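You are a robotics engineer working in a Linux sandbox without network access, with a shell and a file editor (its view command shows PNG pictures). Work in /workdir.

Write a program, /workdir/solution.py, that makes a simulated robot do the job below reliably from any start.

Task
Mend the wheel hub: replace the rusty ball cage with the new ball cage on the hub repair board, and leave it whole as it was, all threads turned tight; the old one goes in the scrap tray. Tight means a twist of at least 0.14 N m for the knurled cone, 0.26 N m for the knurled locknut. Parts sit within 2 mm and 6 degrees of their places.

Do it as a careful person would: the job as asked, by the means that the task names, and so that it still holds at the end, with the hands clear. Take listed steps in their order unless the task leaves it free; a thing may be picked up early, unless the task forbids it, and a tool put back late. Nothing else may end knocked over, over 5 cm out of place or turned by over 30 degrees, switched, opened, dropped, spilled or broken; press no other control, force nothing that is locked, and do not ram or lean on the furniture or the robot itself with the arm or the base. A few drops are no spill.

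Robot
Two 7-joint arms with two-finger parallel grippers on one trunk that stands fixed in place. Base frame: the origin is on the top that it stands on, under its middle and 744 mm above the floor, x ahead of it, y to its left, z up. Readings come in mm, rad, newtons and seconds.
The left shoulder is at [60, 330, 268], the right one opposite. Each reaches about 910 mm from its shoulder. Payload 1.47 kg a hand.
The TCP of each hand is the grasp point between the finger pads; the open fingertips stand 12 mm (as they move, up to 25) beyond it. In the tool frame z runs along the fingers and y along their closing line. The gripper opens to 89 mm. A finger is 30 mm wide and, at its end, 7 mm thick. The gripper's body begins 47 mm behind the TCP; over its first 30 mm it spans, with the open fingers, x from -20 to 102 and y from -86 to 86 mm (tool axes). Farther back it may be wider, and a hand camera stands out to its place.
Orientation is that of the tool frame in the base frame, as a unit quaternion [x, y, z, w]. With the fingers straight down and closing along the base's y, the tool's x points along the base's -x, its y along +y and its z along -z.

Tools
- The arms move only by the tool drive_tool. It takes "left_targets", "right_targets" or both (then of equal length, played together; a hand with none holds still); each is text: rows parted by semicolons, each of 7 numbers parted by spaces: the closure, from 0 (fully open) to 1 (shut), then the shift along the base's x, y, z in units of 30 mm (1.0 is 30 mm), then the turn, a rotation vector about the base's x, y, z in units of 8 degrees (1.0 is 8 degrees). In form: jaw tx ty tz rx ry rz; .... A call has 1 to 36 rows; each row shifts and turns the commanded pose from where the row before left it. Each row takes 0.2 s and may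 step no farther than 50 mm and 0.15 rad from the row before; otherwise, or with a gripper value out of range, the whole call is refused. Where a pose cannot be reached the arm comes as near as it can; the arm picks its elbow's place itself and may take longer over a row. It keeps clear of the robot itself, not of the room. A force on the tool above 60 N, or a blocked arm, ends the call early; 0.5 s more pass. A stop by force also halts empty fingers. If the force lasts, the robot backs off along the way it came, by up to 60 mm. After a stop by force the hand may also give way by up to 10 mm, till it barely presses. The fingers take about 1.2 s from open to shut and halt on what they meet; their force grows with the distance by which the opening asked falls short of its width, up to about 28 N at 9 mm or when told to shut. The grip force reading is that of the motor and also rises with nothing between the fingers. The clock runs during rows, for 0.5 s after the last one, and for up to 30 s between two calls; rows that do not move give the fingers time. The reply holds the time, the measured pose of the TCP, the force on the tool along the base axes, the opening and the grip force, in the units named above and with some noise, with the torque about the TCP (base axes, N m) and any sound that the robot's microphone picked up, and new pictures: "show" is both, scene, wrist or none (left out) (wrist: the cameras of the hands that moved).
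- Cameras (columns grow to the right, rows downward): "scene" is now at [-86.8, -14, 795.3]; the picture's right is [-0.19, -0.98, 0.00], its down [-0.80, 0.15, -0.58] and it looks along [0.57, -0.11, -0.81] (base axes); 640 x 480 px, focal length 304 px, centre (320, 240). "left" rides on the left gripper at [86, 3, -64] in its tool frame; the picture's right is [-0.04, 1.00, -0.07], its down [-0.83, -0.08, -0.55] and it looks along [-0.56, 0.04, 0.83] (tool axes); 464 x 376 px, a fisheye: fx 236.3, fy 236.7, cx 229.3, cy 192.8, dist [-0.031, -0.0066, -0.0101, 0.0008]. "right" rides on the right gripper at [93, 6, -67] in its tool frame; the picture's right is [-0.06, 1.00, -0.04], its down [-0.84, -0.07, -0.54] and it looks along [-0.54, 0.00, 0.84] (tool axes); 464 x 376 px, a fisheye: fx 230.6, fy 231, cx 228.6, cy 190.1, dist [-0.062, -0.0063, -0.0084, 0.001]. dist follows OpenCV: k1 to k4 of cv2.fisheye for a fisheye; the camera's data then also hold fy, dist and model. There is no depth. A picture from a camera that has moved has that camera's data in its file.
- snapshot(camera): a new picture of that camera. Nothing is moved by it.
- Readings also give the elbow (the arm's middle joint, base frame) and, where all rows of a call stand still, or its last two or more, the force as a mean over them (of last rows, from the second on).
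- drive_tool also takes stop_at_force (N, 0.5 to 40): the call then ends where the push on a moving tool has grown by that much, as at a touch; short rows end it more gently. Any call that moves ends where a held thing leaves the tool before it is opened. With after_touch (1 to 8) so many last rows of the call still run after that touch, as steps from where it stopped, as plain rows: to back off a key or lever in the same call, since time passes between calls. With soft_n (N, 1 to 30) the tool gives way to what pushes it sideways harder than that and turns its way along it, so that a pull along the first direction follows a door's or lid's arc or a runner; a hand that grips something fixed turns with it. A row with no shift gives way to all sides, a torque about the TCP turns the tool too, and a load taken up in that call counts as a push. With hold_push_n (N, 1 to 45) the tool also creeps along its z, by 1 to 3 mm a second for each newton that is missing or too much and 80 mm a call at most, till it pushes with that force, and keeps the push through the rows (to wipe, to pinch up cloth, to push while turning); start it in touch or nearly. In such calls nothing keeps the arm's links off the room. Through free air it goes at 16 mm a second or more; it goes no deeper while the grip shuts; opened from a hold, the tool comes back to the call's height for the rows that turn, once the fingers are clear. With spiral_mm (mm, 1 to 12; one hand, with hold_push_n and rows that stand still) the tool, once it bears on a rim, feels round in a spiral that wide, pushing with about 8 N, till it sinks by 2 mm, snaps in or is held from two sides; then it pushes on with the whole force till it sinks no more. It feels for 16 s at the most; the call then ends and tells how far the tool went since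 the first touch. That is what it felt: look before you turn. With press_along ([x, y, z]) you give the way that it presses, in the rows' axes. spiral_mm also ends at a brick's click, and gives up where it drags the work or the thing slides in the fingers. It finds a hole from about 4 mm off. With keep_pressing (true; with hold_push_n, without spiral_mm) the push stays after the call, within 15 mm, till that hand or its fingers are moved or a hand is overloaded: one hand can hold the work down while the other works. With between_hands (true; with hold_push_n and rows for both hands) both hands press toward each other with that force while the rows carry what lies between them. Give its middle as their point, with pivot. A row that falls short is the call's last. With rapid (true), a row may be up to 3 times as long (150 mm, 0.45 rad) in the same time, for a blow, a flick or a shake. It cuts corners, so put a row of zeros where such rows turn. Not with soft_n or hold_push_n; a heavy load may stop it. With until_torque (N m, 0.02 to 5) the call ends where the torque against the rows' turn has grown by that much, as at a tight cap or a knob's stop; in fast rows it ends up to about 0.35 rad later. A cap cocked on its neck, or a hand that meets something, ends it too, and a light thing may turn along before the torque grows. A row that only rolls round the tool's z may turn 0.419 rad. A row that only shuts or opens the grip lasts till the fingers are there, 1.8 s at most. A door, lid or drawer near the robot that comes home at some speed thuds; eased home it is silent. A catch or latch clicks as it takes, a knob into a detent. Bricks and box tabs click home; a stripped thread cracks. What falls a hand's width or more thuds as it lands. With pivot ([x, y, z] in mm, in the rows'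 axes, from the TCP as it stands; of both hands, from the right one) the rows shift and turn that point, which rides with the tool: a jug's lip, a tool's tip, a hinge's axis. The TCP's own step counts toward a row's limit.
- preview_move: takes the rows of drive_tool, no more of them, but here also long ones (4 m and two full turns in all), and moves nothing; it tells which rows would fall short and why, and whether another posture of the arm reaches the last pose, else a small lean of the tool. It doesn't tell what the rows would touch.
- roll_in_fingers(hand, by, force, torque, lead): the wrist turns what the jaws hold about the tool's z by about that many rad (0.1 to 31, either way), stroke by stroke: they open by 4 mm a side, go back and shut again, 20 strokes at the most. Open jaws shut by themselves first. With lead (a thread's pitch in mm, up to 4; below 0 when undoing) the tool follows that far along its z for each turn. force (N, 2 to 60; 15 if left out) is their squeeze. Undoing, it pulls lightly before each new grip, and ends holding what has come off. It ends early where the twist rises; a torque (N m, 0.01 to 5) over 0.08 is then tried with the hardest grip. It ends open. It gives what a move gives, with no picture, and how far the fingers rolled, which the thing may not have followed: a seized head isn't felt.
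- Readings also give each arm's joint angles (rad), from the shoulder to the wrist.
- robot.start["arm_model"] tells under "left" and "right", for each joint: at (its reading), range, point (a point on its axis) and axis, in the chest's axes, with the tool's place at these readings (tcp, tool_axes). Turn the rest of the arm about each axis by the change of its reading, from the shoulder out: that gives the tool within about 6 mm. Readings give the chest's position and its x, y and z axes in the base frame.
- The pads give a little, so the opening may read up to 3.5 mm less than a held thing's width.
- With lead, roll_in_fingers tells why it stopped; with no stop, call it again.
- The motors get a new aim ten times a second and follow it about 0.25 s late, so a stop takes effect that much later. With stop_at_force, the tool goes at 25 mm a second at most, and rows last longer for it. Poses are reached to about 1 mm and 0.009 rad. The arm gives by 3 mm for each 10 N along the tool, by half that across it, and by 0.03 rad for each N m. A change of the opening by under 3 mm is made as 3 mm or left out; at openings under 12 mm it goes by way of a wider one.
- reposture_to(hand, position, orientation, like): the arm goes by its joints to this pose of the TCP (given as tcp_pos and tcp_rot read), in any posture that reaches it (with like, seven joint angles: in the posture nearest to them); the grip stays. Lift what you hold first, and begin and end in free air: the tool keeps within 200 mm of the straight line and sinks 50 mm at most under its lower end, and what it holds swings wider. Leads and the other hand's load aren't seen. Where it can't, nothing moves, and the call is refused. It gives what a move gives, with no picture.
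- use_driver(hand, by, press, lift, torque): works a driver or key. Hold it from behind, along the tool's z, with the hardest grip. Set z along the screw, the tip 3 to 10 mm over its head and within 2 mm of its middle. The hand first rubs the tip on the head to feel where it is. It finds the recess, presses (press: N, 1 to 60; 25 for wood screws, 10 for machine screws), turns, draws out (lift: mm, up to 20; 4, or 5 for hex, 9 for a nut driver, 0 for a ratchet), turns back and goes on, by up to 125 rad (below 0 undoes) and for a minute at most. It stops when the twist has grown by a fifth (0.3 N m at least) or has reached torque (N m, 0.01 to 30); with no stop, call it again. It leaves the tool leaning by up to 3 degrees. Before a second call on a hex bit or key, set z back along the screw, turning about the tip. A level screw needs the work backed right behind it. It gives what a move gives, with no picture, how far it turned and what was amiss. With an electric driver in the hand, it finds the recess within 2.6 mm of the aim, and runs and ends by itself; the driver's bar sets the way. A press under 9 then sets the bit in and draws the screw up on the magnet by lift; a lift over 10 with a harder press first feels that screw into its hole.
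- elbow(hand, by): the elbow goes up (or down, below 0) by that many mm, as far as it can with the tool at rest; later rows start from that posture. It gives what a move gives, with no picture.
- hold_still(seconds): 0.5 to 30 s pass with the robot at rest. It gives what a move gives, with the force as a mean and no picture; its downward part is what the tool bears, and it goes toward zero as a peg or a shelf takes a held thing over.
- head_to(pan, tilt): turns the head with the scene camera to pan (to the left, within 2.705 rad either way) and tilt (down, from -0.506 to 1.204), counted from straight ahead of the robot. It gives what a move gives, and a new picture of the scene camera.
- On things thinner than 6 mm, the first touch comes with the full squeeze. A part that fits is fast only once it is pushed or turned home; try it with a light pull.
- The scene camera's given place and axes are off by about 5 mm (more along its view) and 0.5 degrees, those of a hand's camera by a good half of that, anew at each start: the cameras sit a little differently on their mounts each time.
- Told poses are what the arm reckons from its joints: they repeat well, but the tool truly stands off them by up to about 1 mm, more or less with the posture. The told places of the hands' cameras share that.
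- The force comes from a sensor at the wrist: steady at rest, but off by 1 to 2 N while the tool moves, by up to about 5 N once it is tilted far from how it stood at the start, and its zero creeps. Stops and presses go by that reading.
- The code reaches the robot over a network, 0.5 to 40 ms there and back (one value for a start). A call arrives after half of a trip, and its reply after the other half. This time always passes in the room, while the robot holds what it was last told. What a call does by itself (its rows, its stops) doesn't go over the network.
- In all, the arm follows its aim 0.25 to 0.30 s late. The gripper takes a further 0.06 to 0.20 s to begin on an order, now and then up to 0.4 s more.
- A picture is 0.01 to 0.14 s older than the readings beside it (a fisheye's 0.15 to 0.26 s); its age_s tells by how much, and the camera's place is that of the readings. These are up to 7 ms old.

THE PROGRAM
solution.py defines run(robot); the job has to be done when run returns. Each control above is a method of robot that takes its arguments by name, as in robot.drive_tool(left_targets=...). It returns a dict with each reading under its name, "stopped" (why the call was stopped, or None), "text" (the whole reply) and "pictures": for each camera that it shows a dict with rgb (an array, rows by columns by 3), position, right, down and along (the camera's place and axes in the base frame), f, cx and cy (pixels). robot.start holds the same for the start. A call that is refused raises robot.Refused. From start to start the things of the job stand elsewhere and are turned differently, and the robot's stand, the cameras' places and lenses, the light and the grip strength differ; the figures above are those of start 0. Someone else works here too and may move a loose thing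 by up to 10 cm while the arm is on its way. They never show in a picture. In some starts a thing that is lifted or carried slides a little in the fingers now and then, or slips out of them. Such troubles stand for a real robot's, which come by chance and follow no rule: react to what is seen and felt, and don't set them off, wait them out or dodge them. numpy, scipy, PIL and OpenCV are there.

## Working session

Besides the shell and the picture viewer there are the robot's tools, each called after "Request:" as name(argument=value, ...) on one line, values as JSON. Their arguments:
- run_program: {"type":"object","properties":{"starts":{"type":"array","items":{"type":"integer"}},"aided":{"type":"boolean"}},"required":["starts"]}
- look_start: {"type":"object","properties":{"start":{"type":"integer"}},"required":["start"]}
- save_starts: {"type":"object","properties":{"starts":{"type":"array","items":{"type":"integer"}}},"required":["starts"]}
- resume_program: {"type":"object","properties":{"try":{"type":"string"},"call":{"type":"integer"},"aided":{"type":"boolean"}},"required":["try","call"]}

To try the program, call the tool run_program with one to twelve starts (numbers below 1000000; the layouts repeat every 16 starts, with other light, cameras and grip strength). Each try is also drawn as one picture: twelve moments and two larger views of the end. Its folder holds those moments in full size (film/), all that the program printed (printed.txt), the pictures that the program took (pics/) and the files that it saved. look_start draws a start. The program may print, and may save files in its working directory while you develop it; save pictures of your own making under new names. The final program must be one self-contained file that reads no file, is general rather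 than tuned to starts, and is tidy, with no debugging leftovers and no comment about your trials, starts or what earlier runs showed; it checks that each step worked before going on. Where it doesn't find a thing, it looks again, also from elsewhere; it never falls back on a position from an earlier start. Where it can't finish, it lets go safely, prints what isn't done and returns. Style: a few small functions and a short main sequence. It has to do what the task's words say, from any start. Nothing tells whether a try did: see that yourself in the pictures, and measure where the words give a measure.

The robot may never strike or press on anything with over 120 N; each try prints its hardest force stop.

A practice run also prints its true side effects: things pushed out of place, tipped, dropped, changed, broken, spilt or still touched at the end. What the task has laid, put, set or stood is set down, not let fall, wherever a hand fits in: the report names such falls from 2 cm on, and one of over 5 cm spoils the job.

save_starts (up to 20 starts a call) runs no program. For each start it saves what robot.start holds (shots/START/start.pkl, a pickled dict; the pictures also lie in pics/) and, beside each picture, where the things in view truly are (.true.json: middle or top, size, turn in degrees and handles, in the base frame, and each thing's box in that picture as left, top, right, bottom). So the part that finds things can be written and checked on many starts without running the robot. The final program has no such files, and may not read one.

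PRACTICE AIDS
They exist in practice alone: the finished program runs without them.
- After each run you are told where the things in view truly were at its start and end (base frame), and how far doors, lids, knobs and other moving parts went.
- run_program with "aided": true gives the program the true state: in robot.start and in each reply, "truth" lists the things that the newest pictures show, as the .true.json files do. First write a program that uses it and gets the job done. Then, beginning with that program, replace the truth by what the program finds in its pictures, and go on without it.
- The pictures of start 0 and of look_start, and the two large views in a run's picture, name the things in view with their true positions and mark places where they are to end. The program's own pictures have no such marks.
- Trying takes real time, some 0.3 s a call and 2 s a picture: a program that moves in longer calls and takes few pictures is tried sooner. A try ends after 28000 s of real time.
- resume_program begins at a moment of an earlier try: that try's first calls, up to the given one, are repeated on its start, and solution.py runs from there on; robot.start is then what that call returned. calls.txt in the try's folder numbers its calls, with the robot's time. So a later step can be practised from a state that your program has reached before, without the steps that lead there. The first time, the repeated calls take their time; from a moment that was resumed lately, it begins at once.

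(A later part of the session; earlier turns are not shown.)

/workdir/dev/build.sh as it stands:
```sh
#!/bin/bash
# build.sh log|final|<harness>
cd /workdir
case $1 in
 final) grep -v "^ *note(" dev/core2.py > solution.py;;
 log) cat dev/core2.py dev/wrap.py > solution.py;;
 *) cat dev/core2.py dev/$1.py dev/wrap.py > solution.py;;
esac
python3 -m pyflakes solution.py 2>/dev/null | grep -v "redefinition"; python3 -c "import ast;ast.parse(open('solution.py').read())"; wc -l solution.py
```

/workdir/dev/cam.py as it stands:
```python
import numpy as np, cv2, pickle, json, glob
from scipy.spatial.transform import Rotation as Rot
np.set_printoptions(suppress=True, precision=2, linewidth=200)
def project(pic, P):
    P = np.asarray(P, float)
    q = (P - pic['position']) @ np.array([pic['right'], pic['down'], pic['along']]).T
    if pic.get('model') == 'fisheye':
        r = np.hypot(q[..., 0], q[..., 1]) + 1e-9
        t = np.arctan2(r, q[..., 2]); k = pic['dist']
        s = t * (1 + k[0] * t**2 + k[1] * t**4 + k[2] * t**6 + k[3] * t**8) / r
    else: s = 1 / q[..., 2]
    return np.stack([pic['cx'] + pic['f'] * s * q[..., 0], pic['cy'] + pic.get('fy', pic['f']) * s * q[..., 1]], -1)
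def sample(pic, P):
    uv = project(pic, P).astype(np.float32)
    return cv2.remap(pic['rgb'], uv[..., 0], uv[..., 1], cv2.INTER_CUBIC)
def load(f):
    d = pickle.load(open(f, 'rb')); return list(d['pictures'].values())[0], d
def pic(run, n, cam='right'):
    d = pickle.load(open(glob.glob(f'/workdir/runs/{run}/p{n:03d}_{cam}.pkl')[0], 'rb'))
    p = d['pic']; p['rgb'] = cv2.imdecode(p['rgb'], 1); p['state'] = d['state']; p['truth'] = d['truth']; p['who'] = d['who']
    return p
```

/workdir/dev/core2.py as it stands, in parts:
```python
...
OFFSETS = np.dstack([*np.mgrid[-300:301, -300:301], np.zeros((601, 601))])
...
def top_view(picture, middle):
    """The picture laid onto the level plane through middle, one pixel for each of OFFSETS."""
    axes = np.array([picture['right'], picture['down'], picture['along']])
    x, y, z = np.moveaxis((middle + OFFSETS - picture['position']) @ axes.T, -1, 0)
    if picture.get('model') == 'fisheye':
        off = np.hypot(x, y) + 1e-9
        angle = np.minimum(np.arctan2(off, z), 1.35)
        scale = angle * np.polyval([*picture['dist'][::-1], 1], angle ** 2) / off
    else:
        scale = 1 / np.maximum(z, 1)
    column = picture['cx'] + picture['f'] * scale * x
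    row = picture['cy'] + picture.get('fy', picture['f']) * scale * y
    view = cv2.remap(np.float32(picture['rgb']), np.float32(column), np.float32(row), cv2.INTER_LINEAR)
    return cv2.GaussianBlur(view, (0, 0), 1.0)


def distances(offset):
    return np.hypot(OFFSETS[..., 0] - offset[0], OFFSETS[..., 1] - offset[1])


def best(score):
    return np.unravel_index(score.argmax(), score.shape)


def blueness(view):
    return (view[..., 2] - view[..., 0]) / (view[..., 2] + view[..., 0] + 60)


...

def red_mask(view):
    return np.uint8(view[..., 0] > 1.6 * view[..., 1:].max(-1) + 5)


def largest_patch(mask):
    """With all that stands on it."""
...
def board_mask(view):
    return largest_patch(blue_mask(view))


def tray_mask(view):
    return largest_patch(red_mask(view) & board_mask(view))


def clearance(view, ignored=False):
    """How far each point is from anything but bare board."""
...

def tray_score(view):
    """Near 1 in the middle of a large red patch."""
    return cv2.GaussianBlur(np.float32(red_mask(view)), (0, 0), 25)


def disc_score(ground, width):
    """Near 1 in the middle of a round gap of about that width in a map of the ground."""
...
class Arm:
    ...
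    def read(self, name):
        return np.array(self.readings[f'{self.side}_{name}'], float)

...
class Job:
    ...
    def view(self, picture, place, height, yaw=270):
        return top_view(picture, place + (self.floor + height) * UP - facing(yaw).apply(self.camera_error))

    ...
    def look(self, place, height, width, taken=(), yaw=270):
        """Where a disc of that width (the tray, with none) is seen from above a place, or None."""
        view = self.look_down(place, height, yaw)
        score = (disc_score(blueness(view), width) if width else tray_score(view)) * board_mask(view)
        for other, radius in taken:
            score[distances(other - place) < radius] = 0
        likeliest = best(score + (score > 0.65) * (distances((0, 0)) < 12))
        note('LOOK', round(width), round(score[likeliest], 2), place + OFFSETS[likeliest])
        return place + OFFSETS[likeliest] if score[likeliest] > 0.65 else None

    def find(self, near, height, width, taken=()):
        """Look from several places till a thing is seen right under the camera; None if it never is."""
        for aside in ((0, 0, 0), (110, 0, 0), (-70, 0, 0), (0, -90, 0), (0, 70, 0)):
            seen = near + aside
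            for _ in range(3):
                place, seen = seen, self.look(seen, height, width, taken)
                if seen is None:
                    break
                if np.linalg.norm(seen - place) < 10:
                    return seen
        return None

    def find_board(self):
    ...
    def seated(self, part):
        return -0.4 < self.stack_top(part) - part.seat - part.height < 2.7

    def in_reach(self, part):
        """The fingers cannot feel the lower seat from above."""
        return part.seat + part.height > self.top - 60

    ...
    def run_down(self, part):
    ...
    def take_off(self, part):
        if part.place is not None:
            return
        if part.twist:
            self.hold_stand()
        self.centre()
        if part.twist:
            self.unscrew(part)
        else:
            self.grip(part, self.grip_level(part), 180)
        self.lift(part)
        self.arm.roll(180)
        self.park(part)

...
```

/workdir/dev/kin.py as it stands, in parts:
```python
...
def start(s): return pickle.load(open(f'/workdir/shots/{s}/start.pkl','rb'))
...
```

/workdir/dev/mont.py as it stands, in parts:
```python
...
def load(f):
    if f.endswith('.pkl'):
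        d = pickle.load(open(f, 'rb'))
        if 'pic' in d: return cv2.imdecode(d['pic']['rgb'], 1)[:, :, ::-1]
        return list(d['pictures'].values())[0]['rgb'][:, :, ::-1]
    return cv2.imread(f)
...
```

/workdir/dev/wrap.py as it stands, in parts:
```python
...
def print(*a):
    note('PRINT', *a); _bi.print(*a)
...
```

Request:
run_program(starts=[101,111,113,114,115,116,117,118,119,120,121,122])

```text
start 101: the program ran to its end; ended at 1128 s after 760 calls; force stops 0; side effects: none; picture: runs/031_start101/film.png
truly, at the start (base frame, mm): ball cage middle [520.0, -218.0, 22.0], turned 6.0 degrees; hub shell middle [335.0, -230.0, 91.0], turned 4.0 degrees; ball cage middle [335.0, -230.0, 125.0], turned 4.0 degrees; knurled cone middle [335.0, -230.0, 131.0], turned 4.0 degrees; knurled locknut middle [335.0, -230.0, 150.0], turned -151.0 degrees; overhaul scrap top [451.0, -136.0, 13.0], turned -142.0 degrees; wheel hub leaflet middle [361.0, 131.0, 137.0], turned -2.0 degrees; scrap tray middle [451.0, -136.0, 22.0], turned -142.0 degrees; hub repair board middle [385.0, -195.0, 20.0], turned 8.0 degrees; axle stand middle [335.0, -230.0, 84.0], turned 4.0 degrees; folded blue t-shirt middle [788.0, 0.0, 48.0]
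truly, at the end (base frame, mm): ball cage middle [336.0, -238.0, 57.0], turned 6.0 degrees; hub shell middle [336.0, -237.0, 91.0], turned 5.0 degrees; ball cage middle [336.0, -238.0, 125.0], turned 5.0 degrees; knurled cone middle [336.0, -238.0, 131.0], turned -63.0 degrees; knurled locknut middle [336.0, -238.0, 149.0], turned 130.0 degrees; rusty ball cage middle [449.0, -139.0, 16.0], turned 78.0 degrees; overhaul scrap top [453.0, -138.0, 13.0], turned -142.0 degrees; wheel hub leaflet middle [361.0, 131.0, 137.0], turned -2.0 degrees; axle stand middle [336.0, -238.0, 84.0], turned 3.0 degrees; hub repair board middle [387.0, -198.0, 20.0], turned 8.0 degrees; scrap tray middle [453.0, -138.0, 22.0], turned -142.0 degrees
The cone took a twist of 0.25 N m.
The locknut took a twist of 0.27 N m.
The hub is together again.

start 111: the program ran to its end; ended at 1082 s after 687 calls; force stops 0; side effects: none; picture: runs/031_start111/film.png
truly, at the start (base frame, mm): hub shell middle [322.0, -221.0, 93.0], turned 9.0 degrees; ball cage middle [545.0, -290.0, 18.0], turned -67.0 degrees; axle spacer middle [322.0, -221.0, 147.0], turned 9.0 degrees; knurled cone middle [322.0, -221.0, 136.0], turned 9.0 degrees; knurled locknut middle [322.0, -221.0, 156.0], turned 9.0 degrees; rusty ball cage middle [322.0, -221.0, 130.0], turned 9.0 degrees; overhaul scrap top [540.0, -188.0, 7.0], turned -8.0 degrees; wheel hub leaflet middle [437.0, 84.0, 133.0], turned 5.0 degrees; scrap tray middle [540.0, -188.0, 17.0], turned -8.0 degrees; hub repair board middle [402.0, -230.0, 16.0], turned -5.0 degrees; folded blue t-shirt middle [812.0, -91.0, 41.0]; axle stand middle [322.0, -221.0, 85.0], turned 9.0 degrees; folded blue t-shirt middle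 [811.0, -96.0, 21.0]; folded blue t-shirt middle [817.0, -90.0, 1.0]
truly, at the end (base frame, mm): hub shell middle [325.0, -224.0, 93.0], turned 10.0 degrees; ball cage middle [324.0, -225.0, 130.0], turned -9.0 degrees; axle spacer middle [324.0, -225.0, 147.0], turned 80.0 degrees; knurled cone middle [324.0, -225.0, 136.0], turned -151.0 degrees; knurled locknut middle [324.0, -225.0, 156.0], turned 153.0 degrees; rusty ball cage middle [540.0, -191.0, 11.0], turned 12.0 degrees; overhaul scrap top [541.0, -190.0, 7.0], turned -8.0 degrees; axle stand middle [324.0, -225.0, 85.0], turned 9.0 degrees; hub repair board middle [403.0, -233.0, 16.0], turned -5.0 degrees; wheel hub leaflet middle [437.0, 84.0, 133.0], turned 5.0 degrees; scrap tray middle [541.0, -190.0, 17.0], turned -8.0 degrees
The cone took a twist of 0.25 N m.
The locknut took a twist of 0.32 N m.
The hub is together again.

start 113: the program ran to its end; ended at 1348 s after 985 calls; force stops 0; side effects: none; picture: runs/031_start113/film.png
truly, at the start (base frame, mm): ball cage middle [508.0, -258.0, 22.0], turned 173.0 degrees; hub shell middle [320.0, -238.0, 86.0], turned -13.0 degrees; knurled cone middle [320.0, -238.0, 124.0], turned -13.0 degrees; knurled locknut middle [320.0, -238.0, 142.0], turned -13.0 degrees; overhaul scrap top [495.0, -128.0, 12.0], turned -177.0 degrees; wheel hub leaflet middle [319.0, 87.0, 126.0], turned 4.0 degrees; axle stand middle [320.0, -238.0, 80.0], turned -13.0 degrees; scrap tray middle [495.0, -128.0, 22.0], turned -177.0 degrees; hub repair board middle [369.0, -217.0, 20.0], turned 1.0 degrees
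truly, at the end (base frame, mm): ball cage middle [322.0, -245.0, 54.0], turned 168.0 degrees; hub shell middle [322.0, -245.0, 86.0], turned -13.0 degrees; knurled cone middle [322.0, -245.0, 124.0], turned 72.0 degrees; knurled locknut middle [322.0, -245.0, 142.0], turned 102.0 degrees; rusty ball cage middle [495.0, -131.0, 16.0], turned 56.0 degrees; overhaul scrap top [495.0, -131.0, 12.0], turned -177.0 degrees; axle stand middle [322.0, -245.0, 80.0], turned -14.0 degrees; wheel hub leaflet middle [319.0, 87.0, 126.0], turned 4.0 degrees; hub repair board middle [370.0, -221.0, 20.0], turned 1.0 degrees; scrap tray middle [495.0, -131.0, 22.0], turned -177.0 degrees
The cone took a twist of 0.21 N m.
The locknut took a twist of 0.22 N m.
The hub is together again. Not confirmed: the pads slip on the locknut before 0.26 N m is felt.

start 114: the program ran to its end; ended at 1288 s after 842 calls; force stops 0; side effects: none; picture: runs/031_start114/film.png
truly, at the start (base frame, mm): ball cage middle [539.0, -265.0, 26.0], turned -11.0 degrees; hub shell middle [350.0, -249.0, 90.0], turned 15.0 degrees; ball cage middle [350.0, -249.0, 122.0], turned 15.0 degrees; knurled cone middle [350.0, -249.0, 127.0], turned -162.0 degrees; knurled locknut middle [350.0, -249.0, 145.0], turned 15.0 degrees; overhaul scrap top [562.0, -347.0, 16.0], turned 166.0 degrees; wheel hub leaflet middle [287.0, 103.0, 127.0], turned -15.0 degrees; hub repair board middle [395.0, -218.0, 24.0], turned 0.0 degrees; axle stand middle [350.0, -249.0, 83.0], turned 15.0 degrees; scrap tray middle [562.0, -347.0, 25.0], turned 166.0 degrees
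truly, at the end (base frame, mm): ball cage middle [352.0, -253.0, 57.0], turned -150.0 degrees; hub shell middle [352.0, -253.0, 90.0], turned 16.0 degrees; ball cage middle [352.0, -253.0, 122.0], turned 16.0 degrees; knurled cone middle [352.0, -253.0, 127.0], turned 55.0 degrees; knurled locknut middle [352.0, -253.0, 145.0], turned 8.0 degrees; rusty ball cage middle [559.0, -343.0, 19.0], turned 89.0 degrees; overhaul scrap top [563.0, -350.0, 16.0], turned 168.0 degrees; axle stand middle [352.0, -253.0, 83.0], turned 16.0 degrees; wheel hub leaflet middle [287.0, 103.0, 127.0], turned -15.0 degrees; hub repair board middle [396.0, -221.0, 24.0], turned 0.0 degrees; scrap tray middle [563.0, -350.0, 25.0], turned 168.0 degrees
Trouble: the rusty cage lies beside the tray.
The cone took a twist of 0.27 N m.
The locknut took a twist of 0.38 N m.
The hub is together again. Not confirmed: the rusty cage fell and is not found again.

start 115: the program ran to its end; ended at 1170 s after 787 calls; force stops 0; side effects: none; picture: runs/031_start115/film.png
truly, at the start (base frame, mm): hub shell middle [331.0, -211.0, 95.0], turned 15.0 degrees; ball cage middle [558.0, -239.0, 25.0], turned 0.0 degrees; axle spacer middle [331.0, -211.0, 146.0], turned 15.0 degrees; knurled cone middle [331.0, -211.0, 135.0], turned 110.0 degrees; knurled locknut middle [331.0, -211.0, 154.0], turned 15.0 degrees; rusty ball cage middle [331.0, -211.0, 129.0], turned 15.0 degrees; overhaul scrap top [533.0, -123.0, 15.0], turned -159.0 degrees; wheel hub leaflet middle [354.0, 101.0, 137.0], turned 7.0 degrees; scrap tray middle [533.0, -123.0, 25.0], turned -159.0 degrees; hub repair board middle [416.0, -193.0, 23.0], turned 0.0 degrees; axle stand middle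 [331.0, -211.0, 87.0], turned 15.0 degrees
truly, at the end (base frame, mm): hub shell middle [333.0, -217.0, 95.0], turned 15.0 degrees; ball cage middle [333.0, -217.0, 129.0], turned 50.0 degrees; axle spacer middle [333.0, -218.0, 146.0], turned 101.0 degrees; knurled cone middle [333.0, -218.0, 135.0], turned -26.0 degrees; knurled locknut middle [333.0, -218.0, 154.0], turned 50.0 degrees; rusty ball cage middle [532.0, -130.0, 19.0], turned 12.0 degrees; overhaul scrap top [534.0, -126.0, 15.0], turned -159.0 degrees; wheel hub leaflet middle [354.0, 101.0, 137.0], turned 7.0 degrees; axle stand middle [333.0, -218.0, 87.0], turned 15.0 degrees; hub repair board middle [418.0, -197.0, 23.0], turned 0.0 degrees; scrap tray middle [534.0, -126.0, 25.0], turned -159.0 degrees
The cone took a twist of 0.26 N m.
Trouble: the fingers do not get hold of the spacer.
The locknut took a twist of 0.28 N m.
The hub is together again.

start 116: the program ran to its end; ended at 1016 s after 652 calls; force stops 0; side effects: none; picture: runs/031_start116/film.png
truly, at the start (base frame, mm): hub shell middle [350.0, -197.0, 95.0], turned -7.0 degrees; ball cage middle [567.0, -210.0, 25.0], turned 4.0 degrees; axle spacer middle [350.0, -197.0, 147.0], turned -7.0 degrees; knurled cone middle [350.0, -197.0, 136.0], turned 116.0 degrees; knurled locknut middle [350.0, -197.0, 157.0], turned 80.0 degrees; rusty ball cage middle [350.0, -197.0, 130.0], turned -7.0 degrees; overhaul scrap top [496.0, -309.0, 15.0], turned 82.0 degrees; wheel hub leaflet middle [355.0, 154.0, 123.0], turned 3.0 degrees; axle stand middle [350.0, -197.0, 87.0], turned -7.0 degrees; hub repair board middle [419.0, -177.0, 23.0], turned 5.0 degrees; scrap tray middle [496.0,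 -309.0, 24.0], turned 82.0 degrees
truly, at the end (base frame, mm): hub shell middle [353.0, -202.0, 95.0], turned -9.0 degrees; ball cage middle [353.0, -202.0, 130.0], turned 57.0 degrees; axle spacer middle [353.0, -202.0, 146.0], turned 42.0 degrees; knurled cone middle [353.0, -202.0, 135.0], turned 74.0 degrees; knurled locknut middle [353.0, -202.0, 154.0], turned 58.0 degrees; rusty ball cage middle [498.0, -317.0, 18.0], turned -10.0 degrees; overhaul scrap top [499.0, -312.0, 15.0], turned 83.0 degrees; wheel hub leaflet middle [355.0, 154.0, 123.0], turned 3.0 degrees; scrap tray middle [499.0, -312.0, 24.0], turned 83.0 degrees; axle stand middle [353.0, -202.0, 87.0], turned -7.0 degrees; hub repair board middle [422.0, -181.0, 23.0], turned 5.0 degrees
The cone took a twist of 0.26 N m.
The locknut took a twist of 0.31 N m.
The hub is together again.

start 117: the program ran to its end; ended at 1325 s after 966 calls; force stops 0; side effects: none; picture: runs/031_start117/film.png
truly, at the start (base frame, mm): ball cage middle [520.0, -218.0, 22.0], turned 6.0 degrees; hub shell middle [335.0, -230.0, 91.0], turned 4.0 degrees; ball cage middle [335.0, -230.0, 125.0], turned 4.0 degrees; axle spacer middle [335.0, -230.0, 142.0], turned 4.0 degrees; knurled cone middle [335.0, -230.0, 131.0], turned 4.0 degrees; knurled locknut middle [335.0, -230.0, 150.0], turned -151.0 degrees; overhaul scrap top [451.0, -136.0, 13.0], turned -142.0 degrees; wheel hub leaflet middle [361.0, 131.0, 137.0], turned -2.0 degrees; scrap tray middle [451.0, -136.0, 22.0], turned -142.0 degrees; hub repair board middle [385.0, -195.0, 20.0], turned 8.0 degrees; axle stand middle [335.0, -230.0, 84.0], turned 4.0 degrees
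truly, at the end (base frame, mm): ball cage middle [339.0, -239.0, 57.0], turned 11.0 degrees; hub shell middle [339.0, -240.0, 91.0], turned 12.0 degrees; ball cage middle [339.0, -239.0, 125.0], turned 12.0 degrees; knurled cone middle [339.0, -239.0, 131.0], turned -68.0 degrees; knurled locknut middle [339.0, -239.0, 149.0], turned 130.0 degrees; rusty ball cage middle [453.0, -135.0, 16.0], turned 83.0 degrees; overhaul scrap top [453.0, -138.0, 13.0], turned -142.0 degrees; wheel hub leaflet middle [361.0, 131.0, 137.0], turned -2.0 degrees; axle stand middle [339.0, -239.0, 84.0], turned 6.0 degrees; hub repair board middle [386.0, -197.0, 20.0], turned 8.0 degrees; scrap tray middle [453.0, -138.0, 22.0], turned -142.0 degrees
The cone took a twist of 0.22 N m.
The locknut took a twist of 0.22 N m.
The hub is together again. Not confirmed: the pads slip on the locknut before 0.26 N m is felt.

start 118: the program ran to its end; ended at 1401 s after 825 calls; force stops 0; side effects: none; picture: runs/031_start118/film.png
truly, at the start (base frame, mm): hub shell middle [324.0, -205.0, 86.0], turned 16.0 degrees; ball cage middle [525.0, -239.0, 19.0], turned -4.0 degrees; knurled cone middle [324.0, -205.0, 125.0], turned 16.0 degrees; knurled locknut middle [324.0, -205.0, 145.0], turned 164.0 degrees; overhaul scrap top [508.0, -118.0, 10.0], turned -180.0 degrees; wheel hub leaflet middle [403.0, 144.0, 117.0], turned 1.0 degrees; axle stand middle [324.0, -205.0, 79.0], turned 16.0 degrees; scrap tray middle [508.0, -118.0, 21.0], turned -180.0 degrees; hub repair board middle [389.0, -199.0, 17.0], turned 1.0 degrees
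truly, at the end (base frame, mm): hub shell middle [326.0, -212.0, 86.0], turned 17.0 degrees; ball cage middle [327.0, -212.0, 120.0], turned 53.0 degrees; knurled cone middle [327.0, -211.0, 125.0], turned 141.0 degrees; knurled locknut middle [327.0, -211.0, 144.0], turned -34.0 degrees; rusty ball cage middle [509.0, -126.0, 14.0], turned 14.0 degrees; overhaul scrap top [509.0, -121.0, 10.0], turned -179.0 degrees; wheel hub leaflet middle [403.0, 144.0, 117.0], turned 1.0 degrees; axle stand middle [327.0, -211.0, 79.0], turned 17.0 degrees; hub repair board middle [390.0, -203.0, 17.0], turned 2.0 degrees; scrap tray middle [509.0, -121.0, 21.0], turned -179.0 degrees
The cone took a twist of 0.34 N m.
Trouble: the locknut did not get to its seat.
The locknut took a twist of 0.35 N m.
The hub is together again.

start 119: the program ran to its end; ended at 1092 s after 680 calls; force stops 0; side effects: none; picture: runs/031_start119/film.png
truly, at the start (base frame, mm): ball cage middle [564.0, -197.0, 20.0], turned 5.0 degrees; hub shell middle [351.0, -202.0, 94.0], turned -7.0 degrees; ball cage middle [351.0, -202.0, 130.0], turned -7.0 degrees; axle spacer middle [351.0, -202.0, 147.0], turned -7.0 degrees; knurled cone middle [351.0, -202.0, 136.0], turned -7.0 degrees; knurled locknut middle [351.0, -202.0, 157.0], turned 75.0 degrees; overhaul scrap top [550.0, -111.0, 10.0], turned 34.0 degrees; wheel hub leaflet middle [389.0, 134.0, 119.0], turned 19.0 degrees; scrap tray middle [550.0, -111.0, 21.0], turned 34.0 degrees; axle stand middle [351.0, -202.0, 86.0], turned -7.0 degrees; hub repair board middle [425.0, -165.0, 18.0], turned 5.0 degrees
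truly, at the end (base frame, mm): ball cage middle [353.0, -206.0, 57.0], turned 5.0 degrees; hub shell middle [354.0, -206.0, 94.0], turned -10.0 degrees; ball cage middle [353.0, -206.0, 130.0], turned -11.0 degrees; axle spacer middle [353.0, -206.0, 147.0], turned 52.0 degrees; knurled cone middle [353.0, -206.0, 136.0], turned 97.0 degrees; knurled locknut middle [353.0, -206.0, 156.0], turned 77.0 degrees; rusty ball cage middle [550.0, -114.0, 14.0], turned 56.0 degrees; overhaul scrap top [551.0, -113.0, 10.0], turned 34.0 degrees; axle stand middle [353.0, -206.0, 86.0], turned -7.0 degrees; wheel hub leaflet middle [389.0, 134.0, 119.0], turned 19.0 degrees; hub repair board middle [427.0, -168.0, 18.0], turned 5.0 degrees; scrap tray middle [551.0, -113.0, 21.0], turned 34.0 degrees
The cone took a twist of 0.27 N m.
The locknut took a twist of 0.36 N m.
The hub is together again.

start 120: the program ran to its end; ended at 1163 s after 728 calls; force stops 0; side effects: none; picture: runs/031_start120/film.png
truly, at the start (base frame, mm): ball cage middle [507.0, -309.0, 22.0], turned -5.0 degrees; hub shell middle [323.0, -254.0, 97.0], turned 1.0 degrees; ball cage middle [323.0, -254.0, 134.0], turned 1.0 degrees; knurled cone middle [323.0, -254.0, 140.0], turned 1.0 degrees; knurled locknut middle [323.0, -254.0, 160.0], turned 1.0 degrees; overhaul scrap top [513.0, -226.0, 13.0], turned -178.0 degrees; wheel hub leaflet middle [408.0, 77.0, 129.0], turned -5.0 degrees; axle stand middle [323.0, -254.0, 90.0], turned 1.0 degrees; hub repair board middle [373.0, -253.0, 20.0], turned -5.0 degrees
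truly, at the end (base frame, mm): ball cage middle [325.0, -258.0, 61.0], turned -4.0 degrees; hub shell middle [325.0, -258.0, 97.0], turned 3.0 degrees; knurled cone middle [324.0, -258.0, 140.0], turned 129.0 degrees; knurled locknut middle [324.0, -258.0, 160.0], turned 138.0 degrees; rusty ball cage middle [513.0, -229.0, 17.0], turned 73.0 degrees; overhaul scrap top [514.0, -229.0, 13.0], turned -178.0 degrees; axle stand middle [324.0, -258.0, 90.0], turned 2.0 degrees; hub repair board middle [374.0, -256.0, 20.0], turned -5.0 degrees; wheel hub leaflet middle [408.0, 77.0, 129.0], turned -5.0 degrees; scrap tray middle [514.0, -229.0, 24.0], turned -178.0 degrees; bicycle bell middle [253.0, 428.0, 43.0], turned 43.0 degrees
The cone took a twist of 0.25 N m.
The locknut took a twist of 0.37 N m.
The hub is together again.

start 121: the program ran to its end; ended at 1187 s after 763 calls; force stops 0; side effects: none; picture: runs/031_start121/film.png
truly, at the start (base frame, mm): ball cage middle [539.0, -189.0, 22.0], turned 7.0 degrees; hub shell middle [342.0, -173.0, 93.0], turned 9.0 degrees; ball cage middle [342.0, -173.0, 128.0], turned 9.0 degrees; axle spacer middle [342.0, -173.0, 145.0], turned 9.0 degrees; knurled cone middle [342.0, -173.0, 134.0], turned 9.0 degrees; knurled locknut middle [342.0, -173.0, 153.0], turned 9.0 degrees; overhaul scrap top [522.0, -84.0, 13.0], turned 121.0 degrees; wheel hub leaflet middle [316.0, 143.0, 121.0], turned 20.0 degrees; scrap tray middle [522.0, -84.0, 23.0], turned 121.0 degrees; axle stand middle [342.0, -173.0, 86.0], turned 9.0 degrees; hub repair board middle [403.0, -162.0, 20.0], turned 7.0 degrees
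truly, at the end (base frame, mm): ball cage middle [344.0, -182.0, 58.0], turned 5.0 degrees; hub shell middle [344.0, -181.0, 93.0], turned 11.0 degrees; ball cage middle [344.0, -182.0, 128.0], turned 9.0 degrees; axle spacer middle [344.0, -182.0, 145.0], turned 78.0 degrees; knurled cone middle [344.0, -182.0, 134.0], turned 91.0 degrees; knurled locknut middle [344.0, -182.0, 153.0], turned 177.0 degrees; rusty ball cage middle [523.0, -86.0, 17.0], turned 79.0 degrees; overhaul scrap top [523.0, -86.0, 13.0], turned 122.0 degrees; wheel hub leaflet middle [316.0, 143.0, 121.0], turned 20.0 degrees; axle stand middle [344.0, -182.0, 86.0], turned 9.0 degrees; hub repair board middle [404.0, -165.0, 20.0], turned 7.0 degrees; scrap tray middle [523.0, -86.0, 23.0], turned 122.0 degrees
The cone took a twist of 0.26 N m.
The locknut took a twist of 0.30 N m.
The hub is together again.

start 122: the program ran to its end; ended at 1256 s after 847 calls; force stops 0; side effects: none; picture: runs/031_start122/film.png
truly, at the start (base frame, mm): ball cage middle [565.0, -239.0, 15.0], turned -9.0 degrees; hub shell middle [332.0, -214.0, 80.0], turned -4.0 degrees; ball cage middle [332.0, -214.0, 112.0], turned -4.0 degrees; axle spacer middle [332.0, -214.0, 128.0], turned -4.0 degrees; knurled cone middle [332.0, -214.0, 117.0], turned -4.0 degrees; knurled locknut middle [332.0, -214.0, 136.0], turned 146.0 degrees; overhaul scrap top [555.0, -306.0, 6.0], turned -8.0 degrees; wheel hub leaflet middle [311.0, 60.0, 114.0], turned -3.0 degrees; hub repair board middle [427.0, -195.0, 13.0], turned 0.0 degrees; axle stand middle [332.0, -214.0, 73.0], turned -4.0 degrees; scrap tray middle [555.0, -306.0, 15.0], turned -8.0 degrees; folded blue t-shirt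 middle [827.0, 28.0, 40.0]
truly, at the end (base frame, mm): ball cage middle [335.0, -217.0, 47.0], turned -153.0 degrees; hub shell middle [335.0, -217.0, 80.0], turned -4.0 degrees; ball cage middle [335.0, -217.0, 112.0], turned -4.0 degrees; axle spacer middle [334.0, -217.0, 128.0], turned 52.0 degrees; knurled cone middle [335.0, -217.0, 117.0], turned 140.0 degrees; knurled locknut middle [335.0, -217.0, 135.0], turned 143.0 degrees; rusty ball cage middle [557.0, -316.0, 9.0], turned 67.0 degrees; overhaul scrap top [557.0, -315.0, 6.0], turned -6.0 degrees; axle stand middle [335.0, -217.0, 73.0], turned -4.0 degrees; scrap tray middle [557.0, -315.0, 15.0], turned -6.0 degrees; wheel hub leaflet middle [311.0, 60.0, 114.0], turned -3.0 degrees; hub repair board middle [429.0, -197.0, 13.0], turned 0.0 degrees
The cone took a twist of 0.25 N m.
The locknut took a twist of 0.25 N m.
The hub is together again. Not confirmed: the pads slip on the locknut before 0.26 N m is felt.
```

```bash
cd /workdir; n=$(grep -n "did not get to its seat" runs/031_start118/log.txt | cut -d: -f1); head -$n runs/031_start118/log.txt | tac | awk '/SLIDE locknut/{c++} {print} c==1{exit}' | tac | grep -v "pinch\|jaws\|grip>roll\|hover\|stack_top\|>grip " | head -24 | cut -c1-190; python3 - <<'EOF'
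import sys; sys.path.insert(0,'/workdir/dev')
from cam import *
import core2 as C, re
ns=[int(l.split()[0]) for l in open('/workdir/runs/031_start114/log.txt') if ' PIC right' in l and 'in_tray' in l]
p=pic('031_start114',ns[0])
v=C.top_view(p,np.array([559,-343,27.]))
im=np.clip(v,0,255).astype(np.uint8); b=im.copy(); b[~C.board_mask(v)]//=3; c=im.copy(); c[C.red_mask(v)==0]//=4
cv2.imwrite('/tmp/a.png',cv2.resize(np.hstack([x[::-1,::-1] for x in (im,b,c)])[...,::-1],None,fx=.7,fy=.7))
EOF
grep "LOOK 0" runs/031_start114/log.txt
```

```text
# SLIDE locknut to top -5.8 to seat 7.1
544 853s put_on>bring 324.4,-209.3,171.7 R179.9,0.2,-0.2 F-0.6,-0.9,2 T0.04 g23.1/28  
545 857s put_on>bring>roll 327.1,-208.6,171.2 R15.2,-0.1,-0.4 F5.7,0.2,0 T0.03 g23.1/27.8 until_torque=0.08 
547 860s put_on>bring>rise>move 327.6,-208.8,201.5 R15.1,-0.2,-0.3 F0.4,-0.1,-0.4 T0.01 g33.3/0.1  
# STACK locknut 6.8
557 882s put_on>run_down>roll 325.6,-209.3,168.3 R15.2,-0.2,0.3 F1,0.4,0 T-0.01 g23.1/27.5 until_torque=0.08 
562 900s put_on>run_down>roll 326.1,-209.5,168.3 R15.2,-0,0.3 F1.7,0.5,-2.8 T0 g23.1/28.1 until_torque=0.08 
567 919s put_on>run_down>roll 325.4,-209.4,168.5 R15.3,-0,0.1 F1.8,0.5,-2.6 T0.03 g23.1/28.1 until_torque=0.08 
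572 937s put_on>run_down>roll 326,-209.4,168.7 R15.3,-0.1,0.2 F1.8,0.5,-2.5 T0.01 g23.1/28.2 until_torque=0.08 
577 955s put_on>run_down>roll 326.3,-209.3,167.4 R14.9,-0.1,0.1 F1,-0.6,-0.2 T0.03 g23.1/27.8 until_torque=0.08 
582 965s put_on>run_down>roll 326.1,-209.4,165.6 R-175.8,0.1,0.2 F0.6,-0.2,-0.1 T-0.03 g23.1/28 until_torque=0.08 row 12: the torque grew by the amount asked; the commanded pose is now the m
# STACK locknut 3.0
# AXLE [ 325.84 -209.47    0.  ] [ 0.11 -0.2   0.  ] [ 0.38 -0.55  0.05  2.73  0.03  0.96  0.4 ] [-0.5  0.8 31.2]
# STACK locknut 3.0
609 1003s put_on>take_off>unscrew>roll 325.6,-209,165.4 R-74.9,0.2,-0.1 F1.9,0.6,-3.2 T0.06 g22.9/27.9 until_torque=0.1 
610 1004s put_on>take_off>unscrew>feel 325.6,-209,165.4 R-75,0.3,-0 F0,-0.8,0 T0.05 g22.9/27.6 saf=5 row 3: TOUCH
615 1016s put_on>take_off>unscrew>roll 325.7,-209.3,165.3 R-75,0.1,-0.1 F2,0.8,-2.9 T0.05 g22.9/27.7 until_torque=0.1 
616 1017s put_on>take_off>unscrew>feel 325.7,-209.3,165.3 R-75,0.1,-0.1 F-0.3,-0.6,-0.1 T0.06 g22.9/27.4 saf=5 row 3: TOUCH
621 1029s put_on>take_off>unscrew>roll 325.9,-209.3,166.9 R-74.7,-0.1,-0.1 F1.4,4,-0.7 T-0.03 g22.9/27.3 until_torque=0.1 
622 1030s put_on>take_off>unscrew>feel 325.9,-209.3,166.9 R-74.8,-0.1,-0.1 F0.7,0.6,-0.3 T0.05 g22.9/27.7 saf=5 row 3: TOUCH
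627 1041s put_on>take_off>unscrew>roll 325.8,-209.4,167.7 R-75.2,0,0.3 F1.7,4.1,0.1 T-0.03 g22.9/27.3 until_torque=0.1 
628 1042s put_on>take_off>unscrew>feel 325.8,-209.4,167.7 R-75.1,0.1,0.2 F0.5,0.5,0 T0.03 g22.9/28 saf=5 row 3: TOUCH
633 1053s put_on>take_off>unscrew>roll 325.8,-209.2,169.6 R-74.6,-0.2,0.1 F-1.7,4.3,0.6 T-0.02 g22.9/28.6 until_torque=0.1 
634 1054s put_on>take_off>unscrew>feel 325.8,-209.2,169.6 R-74.5,-0.2,0.3 F0.7,0.4,0 T0.05 g22.9/27.9 saf=5 row 3: TOUCH
# LOOK 0 0.83 [ 563.68 -337.1     0.  ]
# LOOK 0 0.91 [ 560.68 -347.1     0.  ]
# LOOK 0 0.9 [ 555.68 -342.1     0.  ]
# LOOK 0 0.9 [ 558.68 -342.1     0.  ]
# LOOK 0 0.89 [ 558.68 -342.1     0.  ]
```

View /tmp/a.png

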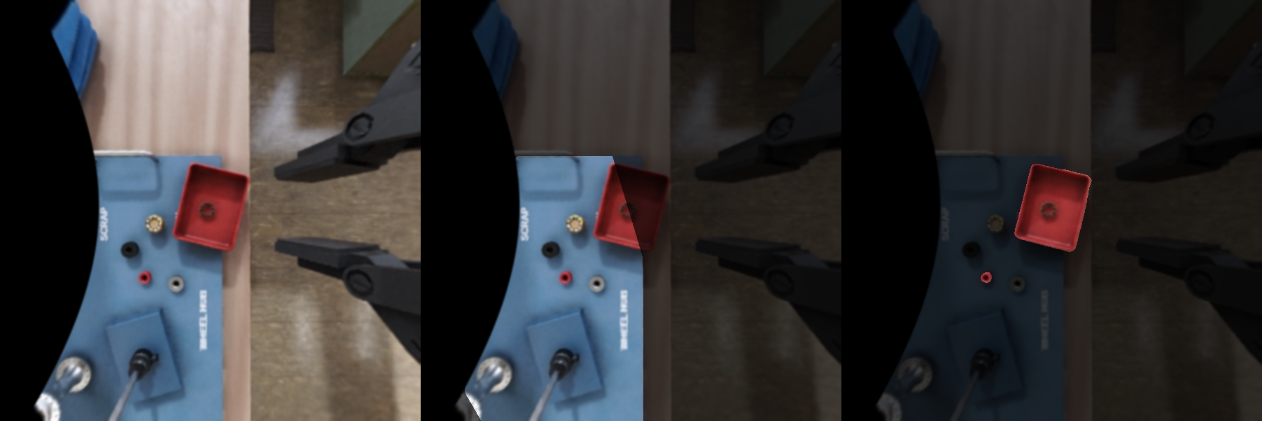

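```bash
cd /workdir && python3 - <<'EOF'
p='dev/core2.py'; s=open(p).read()
def rep(a,b):
    global s
    assert s.count(a)==1,(s.count(a),a)
    s=s.replace(a,b)
rep('''def red_mask(view):
    return np.uint8(view[..., 0] > 1.6 * view[..., 1:].max(-1) + 5)


''','')
rep('''def tray_mask(view):
    return largest_patch(red_mask(view) & board_mask(view))
''','''def tray_mask(view):
    """The red tray may overhang the board."""
    near_board = cv2.dilate(np.uint8(board_mask(view)), np.ones((91, 91)))
    return largest_patch(near_board & (view[..., 0] > 1.6 * view[..., 1:].max(-1) + 5))
''')
rep('''def tray_score(view):
    """Near 1 in the middle of a large red patch."""
    return cv2.GaussianBlur(np.float32(red_mask(view)), (0, 0), 25)
''','''def tray_score(view):
    """Near 1 in the middle of the tray."""
    return cv2.GaussianBlur(np.float32(tray_mask(view)), (0, 0), 25)
''')
rep('''        score = (disc_score(blueness(view), width) if width else tray_score(view)) * board_mask(view)
''','''        score = disc_score(blueness(view), width) * board_mask(view) if width else tray_score(view)
''')
rep('''        if part.twist:
            self.run_down(part)
        if self.in_reach(part) and not self.seated(part):  # of a lower cage, the height of the shell on it tells
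            self.take_off(part)
''','''        for _ in range(3):
            if part.twist:
                self.run_down(part)
            if not self.in_reach(part) or self.seated(part):  # of a lower cage, the height of the shell on it tells
                break
        else:
            self.take_off(part)
''')
open(p,'w').write(s)
EOF
cat > dev/tray_eval.py <<'EOF'
import sys, re, glob, os; sys.path.insert(0, '/workdir/dev')
from cam import *
import core2 as C
for d in sorted(glob.glob('/workdir/runs/0*')):
    run=os.path.basename(d)
    if run[:3] not in ('018','021','022','030','031') and run[:3]<'032': continue
    if not os.path.exists(d+'/log.txt'): continue
    L=open(d+'/log.txt').read().split('\n'); n=None; got=[]
    for l in L:
        if ' PIC right' in l: n=int(l.split()[0])
        if l.startswith('# LOOK 0 '): got.append((n,[float(x) for x in re.findall(r'-?\d+\.?\d*',l)][2:4]))
    if len(got)<2: continue
    n,pl=got[1]
    v=C.top_view(pic(run,n),np.array([*pl,23.])); m=C.tray_mask(v); s=C.tray_score(v)
    ratio=(v[...,0]-5)/(v[...,1:].max(-1)+1e-3)
    b=C.board_mask(v); ring=(cv2.dilate(np.uint8(b),np.ones((91,91)))>0)&~b&(C.distances((0,0))>85)&v.any(-1)
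    print(run[1:3]+run[9:].rjust(4),m.sum(),C.OFFSETS[C.best(s)][:2].astype(int),'%.2f/%.2f'%(np.percentile(ratio[ring],97),np.percentile(ratio[C.distances((0,0))<35],10)),end=' | ')
EOF
python3 dev/tray_eval.py | tr -s ' '
```

```text
18 19 10638 [-1 1] 1.13/3.79 | 18 20 9893 [-4 -1] 1.34/3.90 | 18 21 9718 [-3 0] 1.18/3.37 | 18 23 9804 [-4 3] 1.15/3.24 | 18 25 10901 [1 2] 1.13/3.01 | 18 26 9854 [-4 1] 1.12/3.41 | 18 27 10857 [1 0] 1.24/3.25 | 18 28 9414 [-3 -1] 1.20/3.32 | 18 29 10723 [-2 1] 1.30/3.60 | 18 30 11067 [-5 2] 1.29/4.20 | 18 40 10385 [9 8] 1.35/3.26 | 22 20 9857 [-1 -5] 1.34/3.77 | 22 26 9856 [0 1] 1.12/3.38 | 22 33 9046 [ 4 -1] 1.15/3.57 | 22 35 11372 [1 1] 1.26/4.08 | 22 36 9980 [ 0 -1] 1.16/3.17 | 22 37 10227 [ 0 -3] 1.08/3.12 | 22 38 9027 [2 3] 1.45/2.91 | 22 39 9485 [-2 -1] 1.18/4.22 | 22 41 10735 [ 0 -3] 1.14/3.52 | 22 42 9599 [1 0] 1.23/3.16 | 22 43 11608 [-1 3] 1.38/4.12 | 22 44 9569 [2 3] 1.43/3.97 | 30 101 10196 [0 5] 1.38/3.97 | 30 102 8610 [-2 1] 1.10/3.53 | 30 103 9585 [-2 3] 1.11/4.10 | 30 104 10448 [10 8] 1.24/3.70 | 30 105 10719 [0 0] 1.37/4.71 | 30 106 9902 [-3 2] 1.20/3.15 | 30 107 11093 [-1 4] 1.24/4.09 | 30 108 9368 [-3 1] 1.28/3.67 | 30 109 10817 [-3 3] 1.09/3.32 | 30 110 10551 [1 2] 1.23/3.19 | 30 111 11145 [2 1] 1.40/4.03 | 30 112 10865 [4 2] 1.34/4.39 | 31 101 10176 [-1 5] 1.38/3.98 | 31 111 11146 [3 1] 1.40/4.04 | 31 113 9423 [-1 -1] 1.11/3.64 | 31 114 10469 [1 3] 1.18/2.90 | 31 115 11408 [-1 2] 1.12/3.64 | 31 116 9947 [ 0 10] 1.32/3.86 | 31 117 10251 [0 2] 1.12/3.00 | 31 118 8666 [-2 0] 1.27/3.95 | 31 119 9385 [0 1] 1.09/4.13 | 31 120 10009 [-1 5] 1.37/3.78 | 31 121 10929 [3 1] 1.24/3.67 | 31 122 9791 [1 1] 1.38/3.23 | 
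```

```bash
cd /workdir && sed -i 's/view\[..., 0\] > 1.6 \* view/view[..., 0] > 2 * view/' dev/core2.py && python3 dev/tray_eval.py | tr '|' '\n' | awk 'NF{print $3}' | sort -n | sed -n '1p;$p' ; dev/build.sh log; echo RUST; cat runs/0{18,22,29,30,31}_*/log.txt | grep RUST | awk '{printf "%.2f\n",$3}' | sort -n | tr '\n' ' '; echo; echo BOARD; cat runs/0{18,21,22,30,31}_*/log.txt | grep BOARD | awk '{print $3}' | sort -n | sed -n '1,4p;$p' | tr '\n' ' '; echo; echo HUB; for f in runs/0{22,30,31}_*/log.txt; do sed '/FLOOR/q' $f | grep "LOOK 52" | awk '{print $4}'; done | sort -n | head -12 | tr '\n' ' '; echo; echo PARTS; cat runs/0{22,30,31}_*/log.txt | grep "LOOK" | grep -v "LOOK 52 \|LOOK 0 " | awk '{print $4"("$3")"}' | sort -n | head -30 | tr '\n' ' '; echo; cat runs/0{22,30,31}_*/log.txt | grep FLOOR | awk '{printf "%.1f/%.2f ", $3,$4}'
```

```text
8430
11331
949 solution.py
RUST
0.08 0.18 0.20 0.21 0.22 0.22 0.23 0.24 0.24 0.24 0.24 0.25 0.26 0.26 0.27 0.27 0.27 0.28 0.28 0.28 0.28 0.28 0.29 0.30 0.30 0.77 0.77 0.77 0.78 0.78 0.79 0.80 0.80 0.80 0.84 0.86 0.86 0.88 0.89 0.89 0.90 0.92 0.93 0.94 0.99 1.01 1.04 1.07 1.09 
BOARD
110386 110594 111608 111765 152844 
HUB
0.69 0.69 0.72 0.75 0.75 0.76 0.77 0.78 0.79 0.8 0.81 0.81 
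PARTS
0.54(24) 0.55(24) 0.55(24) 0.7(24) 0.73(53) 0.73(56) 0.74(53) 0.74(55) 0.75(19) 0.75(53) 0.76(53) 0.8(53) 0.82(24) 0.82(24) 0.82(24) 0.83(24) 0.85(24) 0.89(24) 0.9(56) 0.91(18) 0.91(18) 0.91(23) 0.91(24) 0.91(51) 0.92(18) 0.92(25) 0.92(26) 0.93(23) 0.93(49) 0.93(49) 
9.9/1.01 1.5/0.94 8.1/0.93 10.9/1.00 10.3/1.01 9.6/0.98 5.4/0.97 5.3/1.05 9.2/1.01 1.4/0.93 11.8/1.00 7.0/0.93 8.6/0.98 5.7/0.96 5.5/1.05 8.4/1.06 8.4/1.01 1.6/0.93 11.7/1.00 6.5/0.94 10.1/0.97 6.5/0.94 3.2/1.07 8.5/1.07 8.2/0.99 3.0/1.07 8.0/0.94 11.7/0.93 10.9/1.00 10.3/1.01 8.7/0.98 6.0/0.96 5.7/1.05 8.5/1.06 9.1/1.01 1.2/0.94 
```

```bash
cd /workdir && python3 - <<'EOF'
import sys, re, glob, os; sys.path.insert(0, '/workdir/dev')
from cam import *
import core2 as C
ims=[]
for d in sorted(glob.glob('/workdir/runs/0*')):
    run=os.path.basename(d)
    if run[:3] not in ('022','030','031'): continue
    n=None; fl=7
    for l in open(d+'/log.txt'):
        if ' PIC right' in l: n=int(l.split()[0])
        if l.startswith('# FLOOR'): fl,sc=[float(x) for x in l.split()[2:4]]
        if l.startswith('# LOOK'):
            w,s,x,y=[float(x) for x in re.findall(r'-?\d+\.?\d*',l)][:4]
            if 0.6<s<0.77 and w:
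                p=pic(run,n); h=114.5 if w==52 and n<25 else 74.3*sc if w>45 else 8
                v=C.top_view(p,np.array([x,y,fl+h]))
                im=np.clip(v*1.2,0,255).astype(np.uint8)[::-1,::-1][220:380,220:380].copy()
                off=np.array([x,y])-p['position'][:2]
                cv2.putText(im,'%s n%d'%(run[9:],n),(2,12),0,.4,(255,255,0)); cv2.putText(im,'%.2f w%d d%d'%(s,w,np.linalg.norm(off)),(2,155),0,.4,(255,255,0)); ims.append(im)
while len(ims)%7: ims.append(0*ims[0])
cv2.imwrite('/tmp/a.png',cv2.resize(np.vstack([np.hstack(ims[i:i+7]) for i in range(0,len(ims),7)])[...,::-1],None,fx=1.15,fy=1.15))
EOF
```

```text
(no output)
```

View /tmp/a.png

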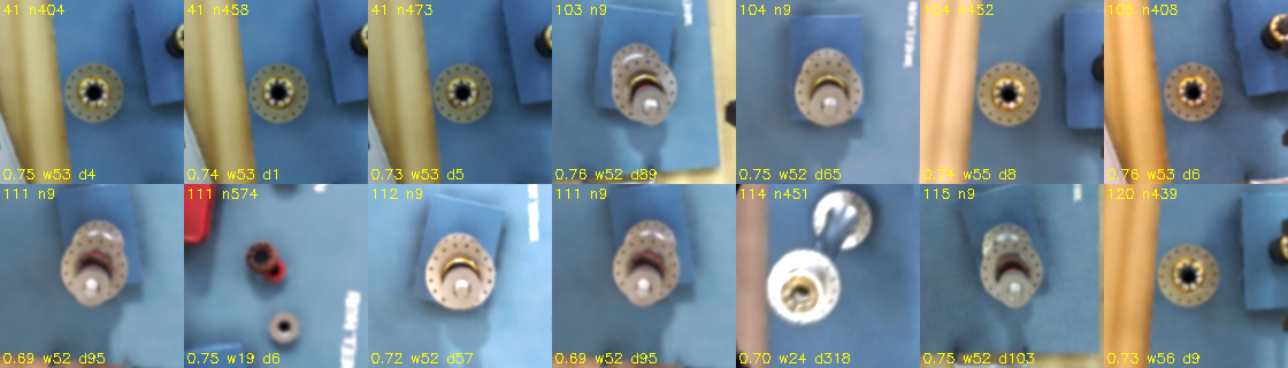

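```bash
cd /workdir && python3 - <<'EOF'
import sys, re, glob, os; sys.path.insert(0, '/workdir/dev')
from cam import *
import core2 as C
o=[];o2=[]
for d in sorted(glob.glob('/workdir/runs/0*')):
    run=os.path.basename(d)
    if run[:3] not in ('022','030','031'): continue
    n=None; fl=0; first=True
    for l in open(d+'/log.txt'):
        if ' PIC right' in l: n=int(l.split()[0])
        if l.startswith('# FLOOR'): fl,sc=[float(x) for x in l.split()[2:4]]
        if l.startswith('# LOOK'):
            w,s,x,y=[float(x) for x in re.findall(r'-?\d+\.?\d*',l)][:4]
            if w>45 and (first or n>100):
                p=pic(run,n); h=114.5 if first else 74.3*sc
                if not first and 'find_hub' in p['who'] or not first and w==52: continue
                v=C.top_view(p,np.array([x,y,fl+h])); S=C.disc_score(C.blueness(v),w)*C.board_mask(v); S[C.distances((0,0))<30]=0
                (o if first else o2).append((round(float(S.max()),2),s,run[9:],bool(C.tray_mask(v)[C.best(S)]))); first=False
print(sorted(o)[::-1][:8]); print(sorted(o2)[::-1][:8])
EOF
```

```text
[(0.56, 0.83, '120', True), (0.55, 0.75, '104', True), (0.52, 0.69, '111', True), (0.52, 0.69, '111', True), (0.51, 0.78, '39', True), (0.5, 0.85, '108', True), (0.5, 0.76, '103', True), (0.49, 0.94, '102', True)]
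[(0.58, 0.8, '121', False), (0.57, 0.94, '113', False), (0.57, 0.76, '105', False), (0.56, 0.74, '41', False), (0.55, 0.94, '114', False), (0.55, 0.93, '42', False), (0.55, 0.75, '41', False), (0.54, 0.94, '33', False)]
```

```bash
cd /workdir && python3 - <<'EOF'
import re,glob,os,numpy as np
for d in sorted(glob.glob('runs/0*')):
    if not os.path.exists(d+'/log.txt') or d[5:8]<'016': continue
    L=[l for l in open(d+'/log.txt') if l[0]=='#']; ax=None
    f=lambda l:[float(x) for x in re.findall(r'-?\d+\.?\d*',l)]
    for i,l in enumerate(L):
        if l.startswith('# AXLE'): ax=np.array(f(l)[:2])
        if 'do not get hold' in l and ax is not None:
            b=[x for x in L[:i] if 'LOOK' in x]
            if not b: continue
            b=f(b[-1]); a=[f(x) for x in L[i:i+14] if 'LOOK %d '%b[0] in x]
            print(d[5:],l.split()[-1],np.round(b[2:4]-ax),'->',[(x[1],*np.round(x[2:4]-ax).tolist()) for x in a[:3]])
EOF
grep -h AXLE runs/030_start108/log.txt | head -2; python3 - <<'EOF'
import pickle,glob
d=pickle.load(open(sorted(glob.glob('/workdir/shots/*/start.pkl'))[0],'rb'))
m=d['arm_model']['right']; print([ (j['range']) for j in (m['joints'] if 'joints' in m else m.values()) if isinstance(j,dict)])
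EOF
```

```text
018_start26 cone. [100.  43.] -> [(0.89, 188.0, 44.0), (0.93, 188.0, 44.0), (0.93, 188.0, 43.0)]
018_start30 cone. [91. 60.] -> [(0.98, 146.0, 68.0), (0.98, 145.0, 67.0), (0.98, 146.0, 67.0)]
021_start11 {part.name}') [ 93. -55.] -> []
021_start13 cone. [217. -92.] -> []
021_start13 cone. [109. -57.] -> []
021_start9 spacer. [ 98. -91.] -> []
021_start9 spacer. [ 98. -90.] -> []
022_start20 cone. [146.  66.] -> [(0.99, 67.0, 71.0), (0.98, 66.0, 72.0), (0.98, 67.0, 72.0)]
030_start106 spacer. [99. 47.] -> [(1.0, 171.0, 11.0), (1.0, 171.0, 11.0), (1.0, 171.0, 11.0)]
030_start108 cone. [108.  14.] -> [(0.97, 194.0, 5.0), (0.95, 195.0, 5.0), (0.96, 195.0, 5.0)]
031_start115 spacer. [144. -53.] -> [(0.92, 84.0, -101.0), (0.91, 85.0, -102.0), (0.91, 84.0, -102.0)]
# AXLE [ 290.62 -219.99    0.  ] [ 0.33 -0.55  0.  ] [ 0.22 -0.72  0.23  2.83  0.17  1.03  0.3 ] [-2.1  3.4 30.9]
# AXLE [ 290.63 -220.71    0.  ] [ 0.01 -0.72  0.  ] [ 0.16 -0.74  0.28  2.84  0.22  1.04  0.26] [-1.4  1.6 31.3]
[]
```

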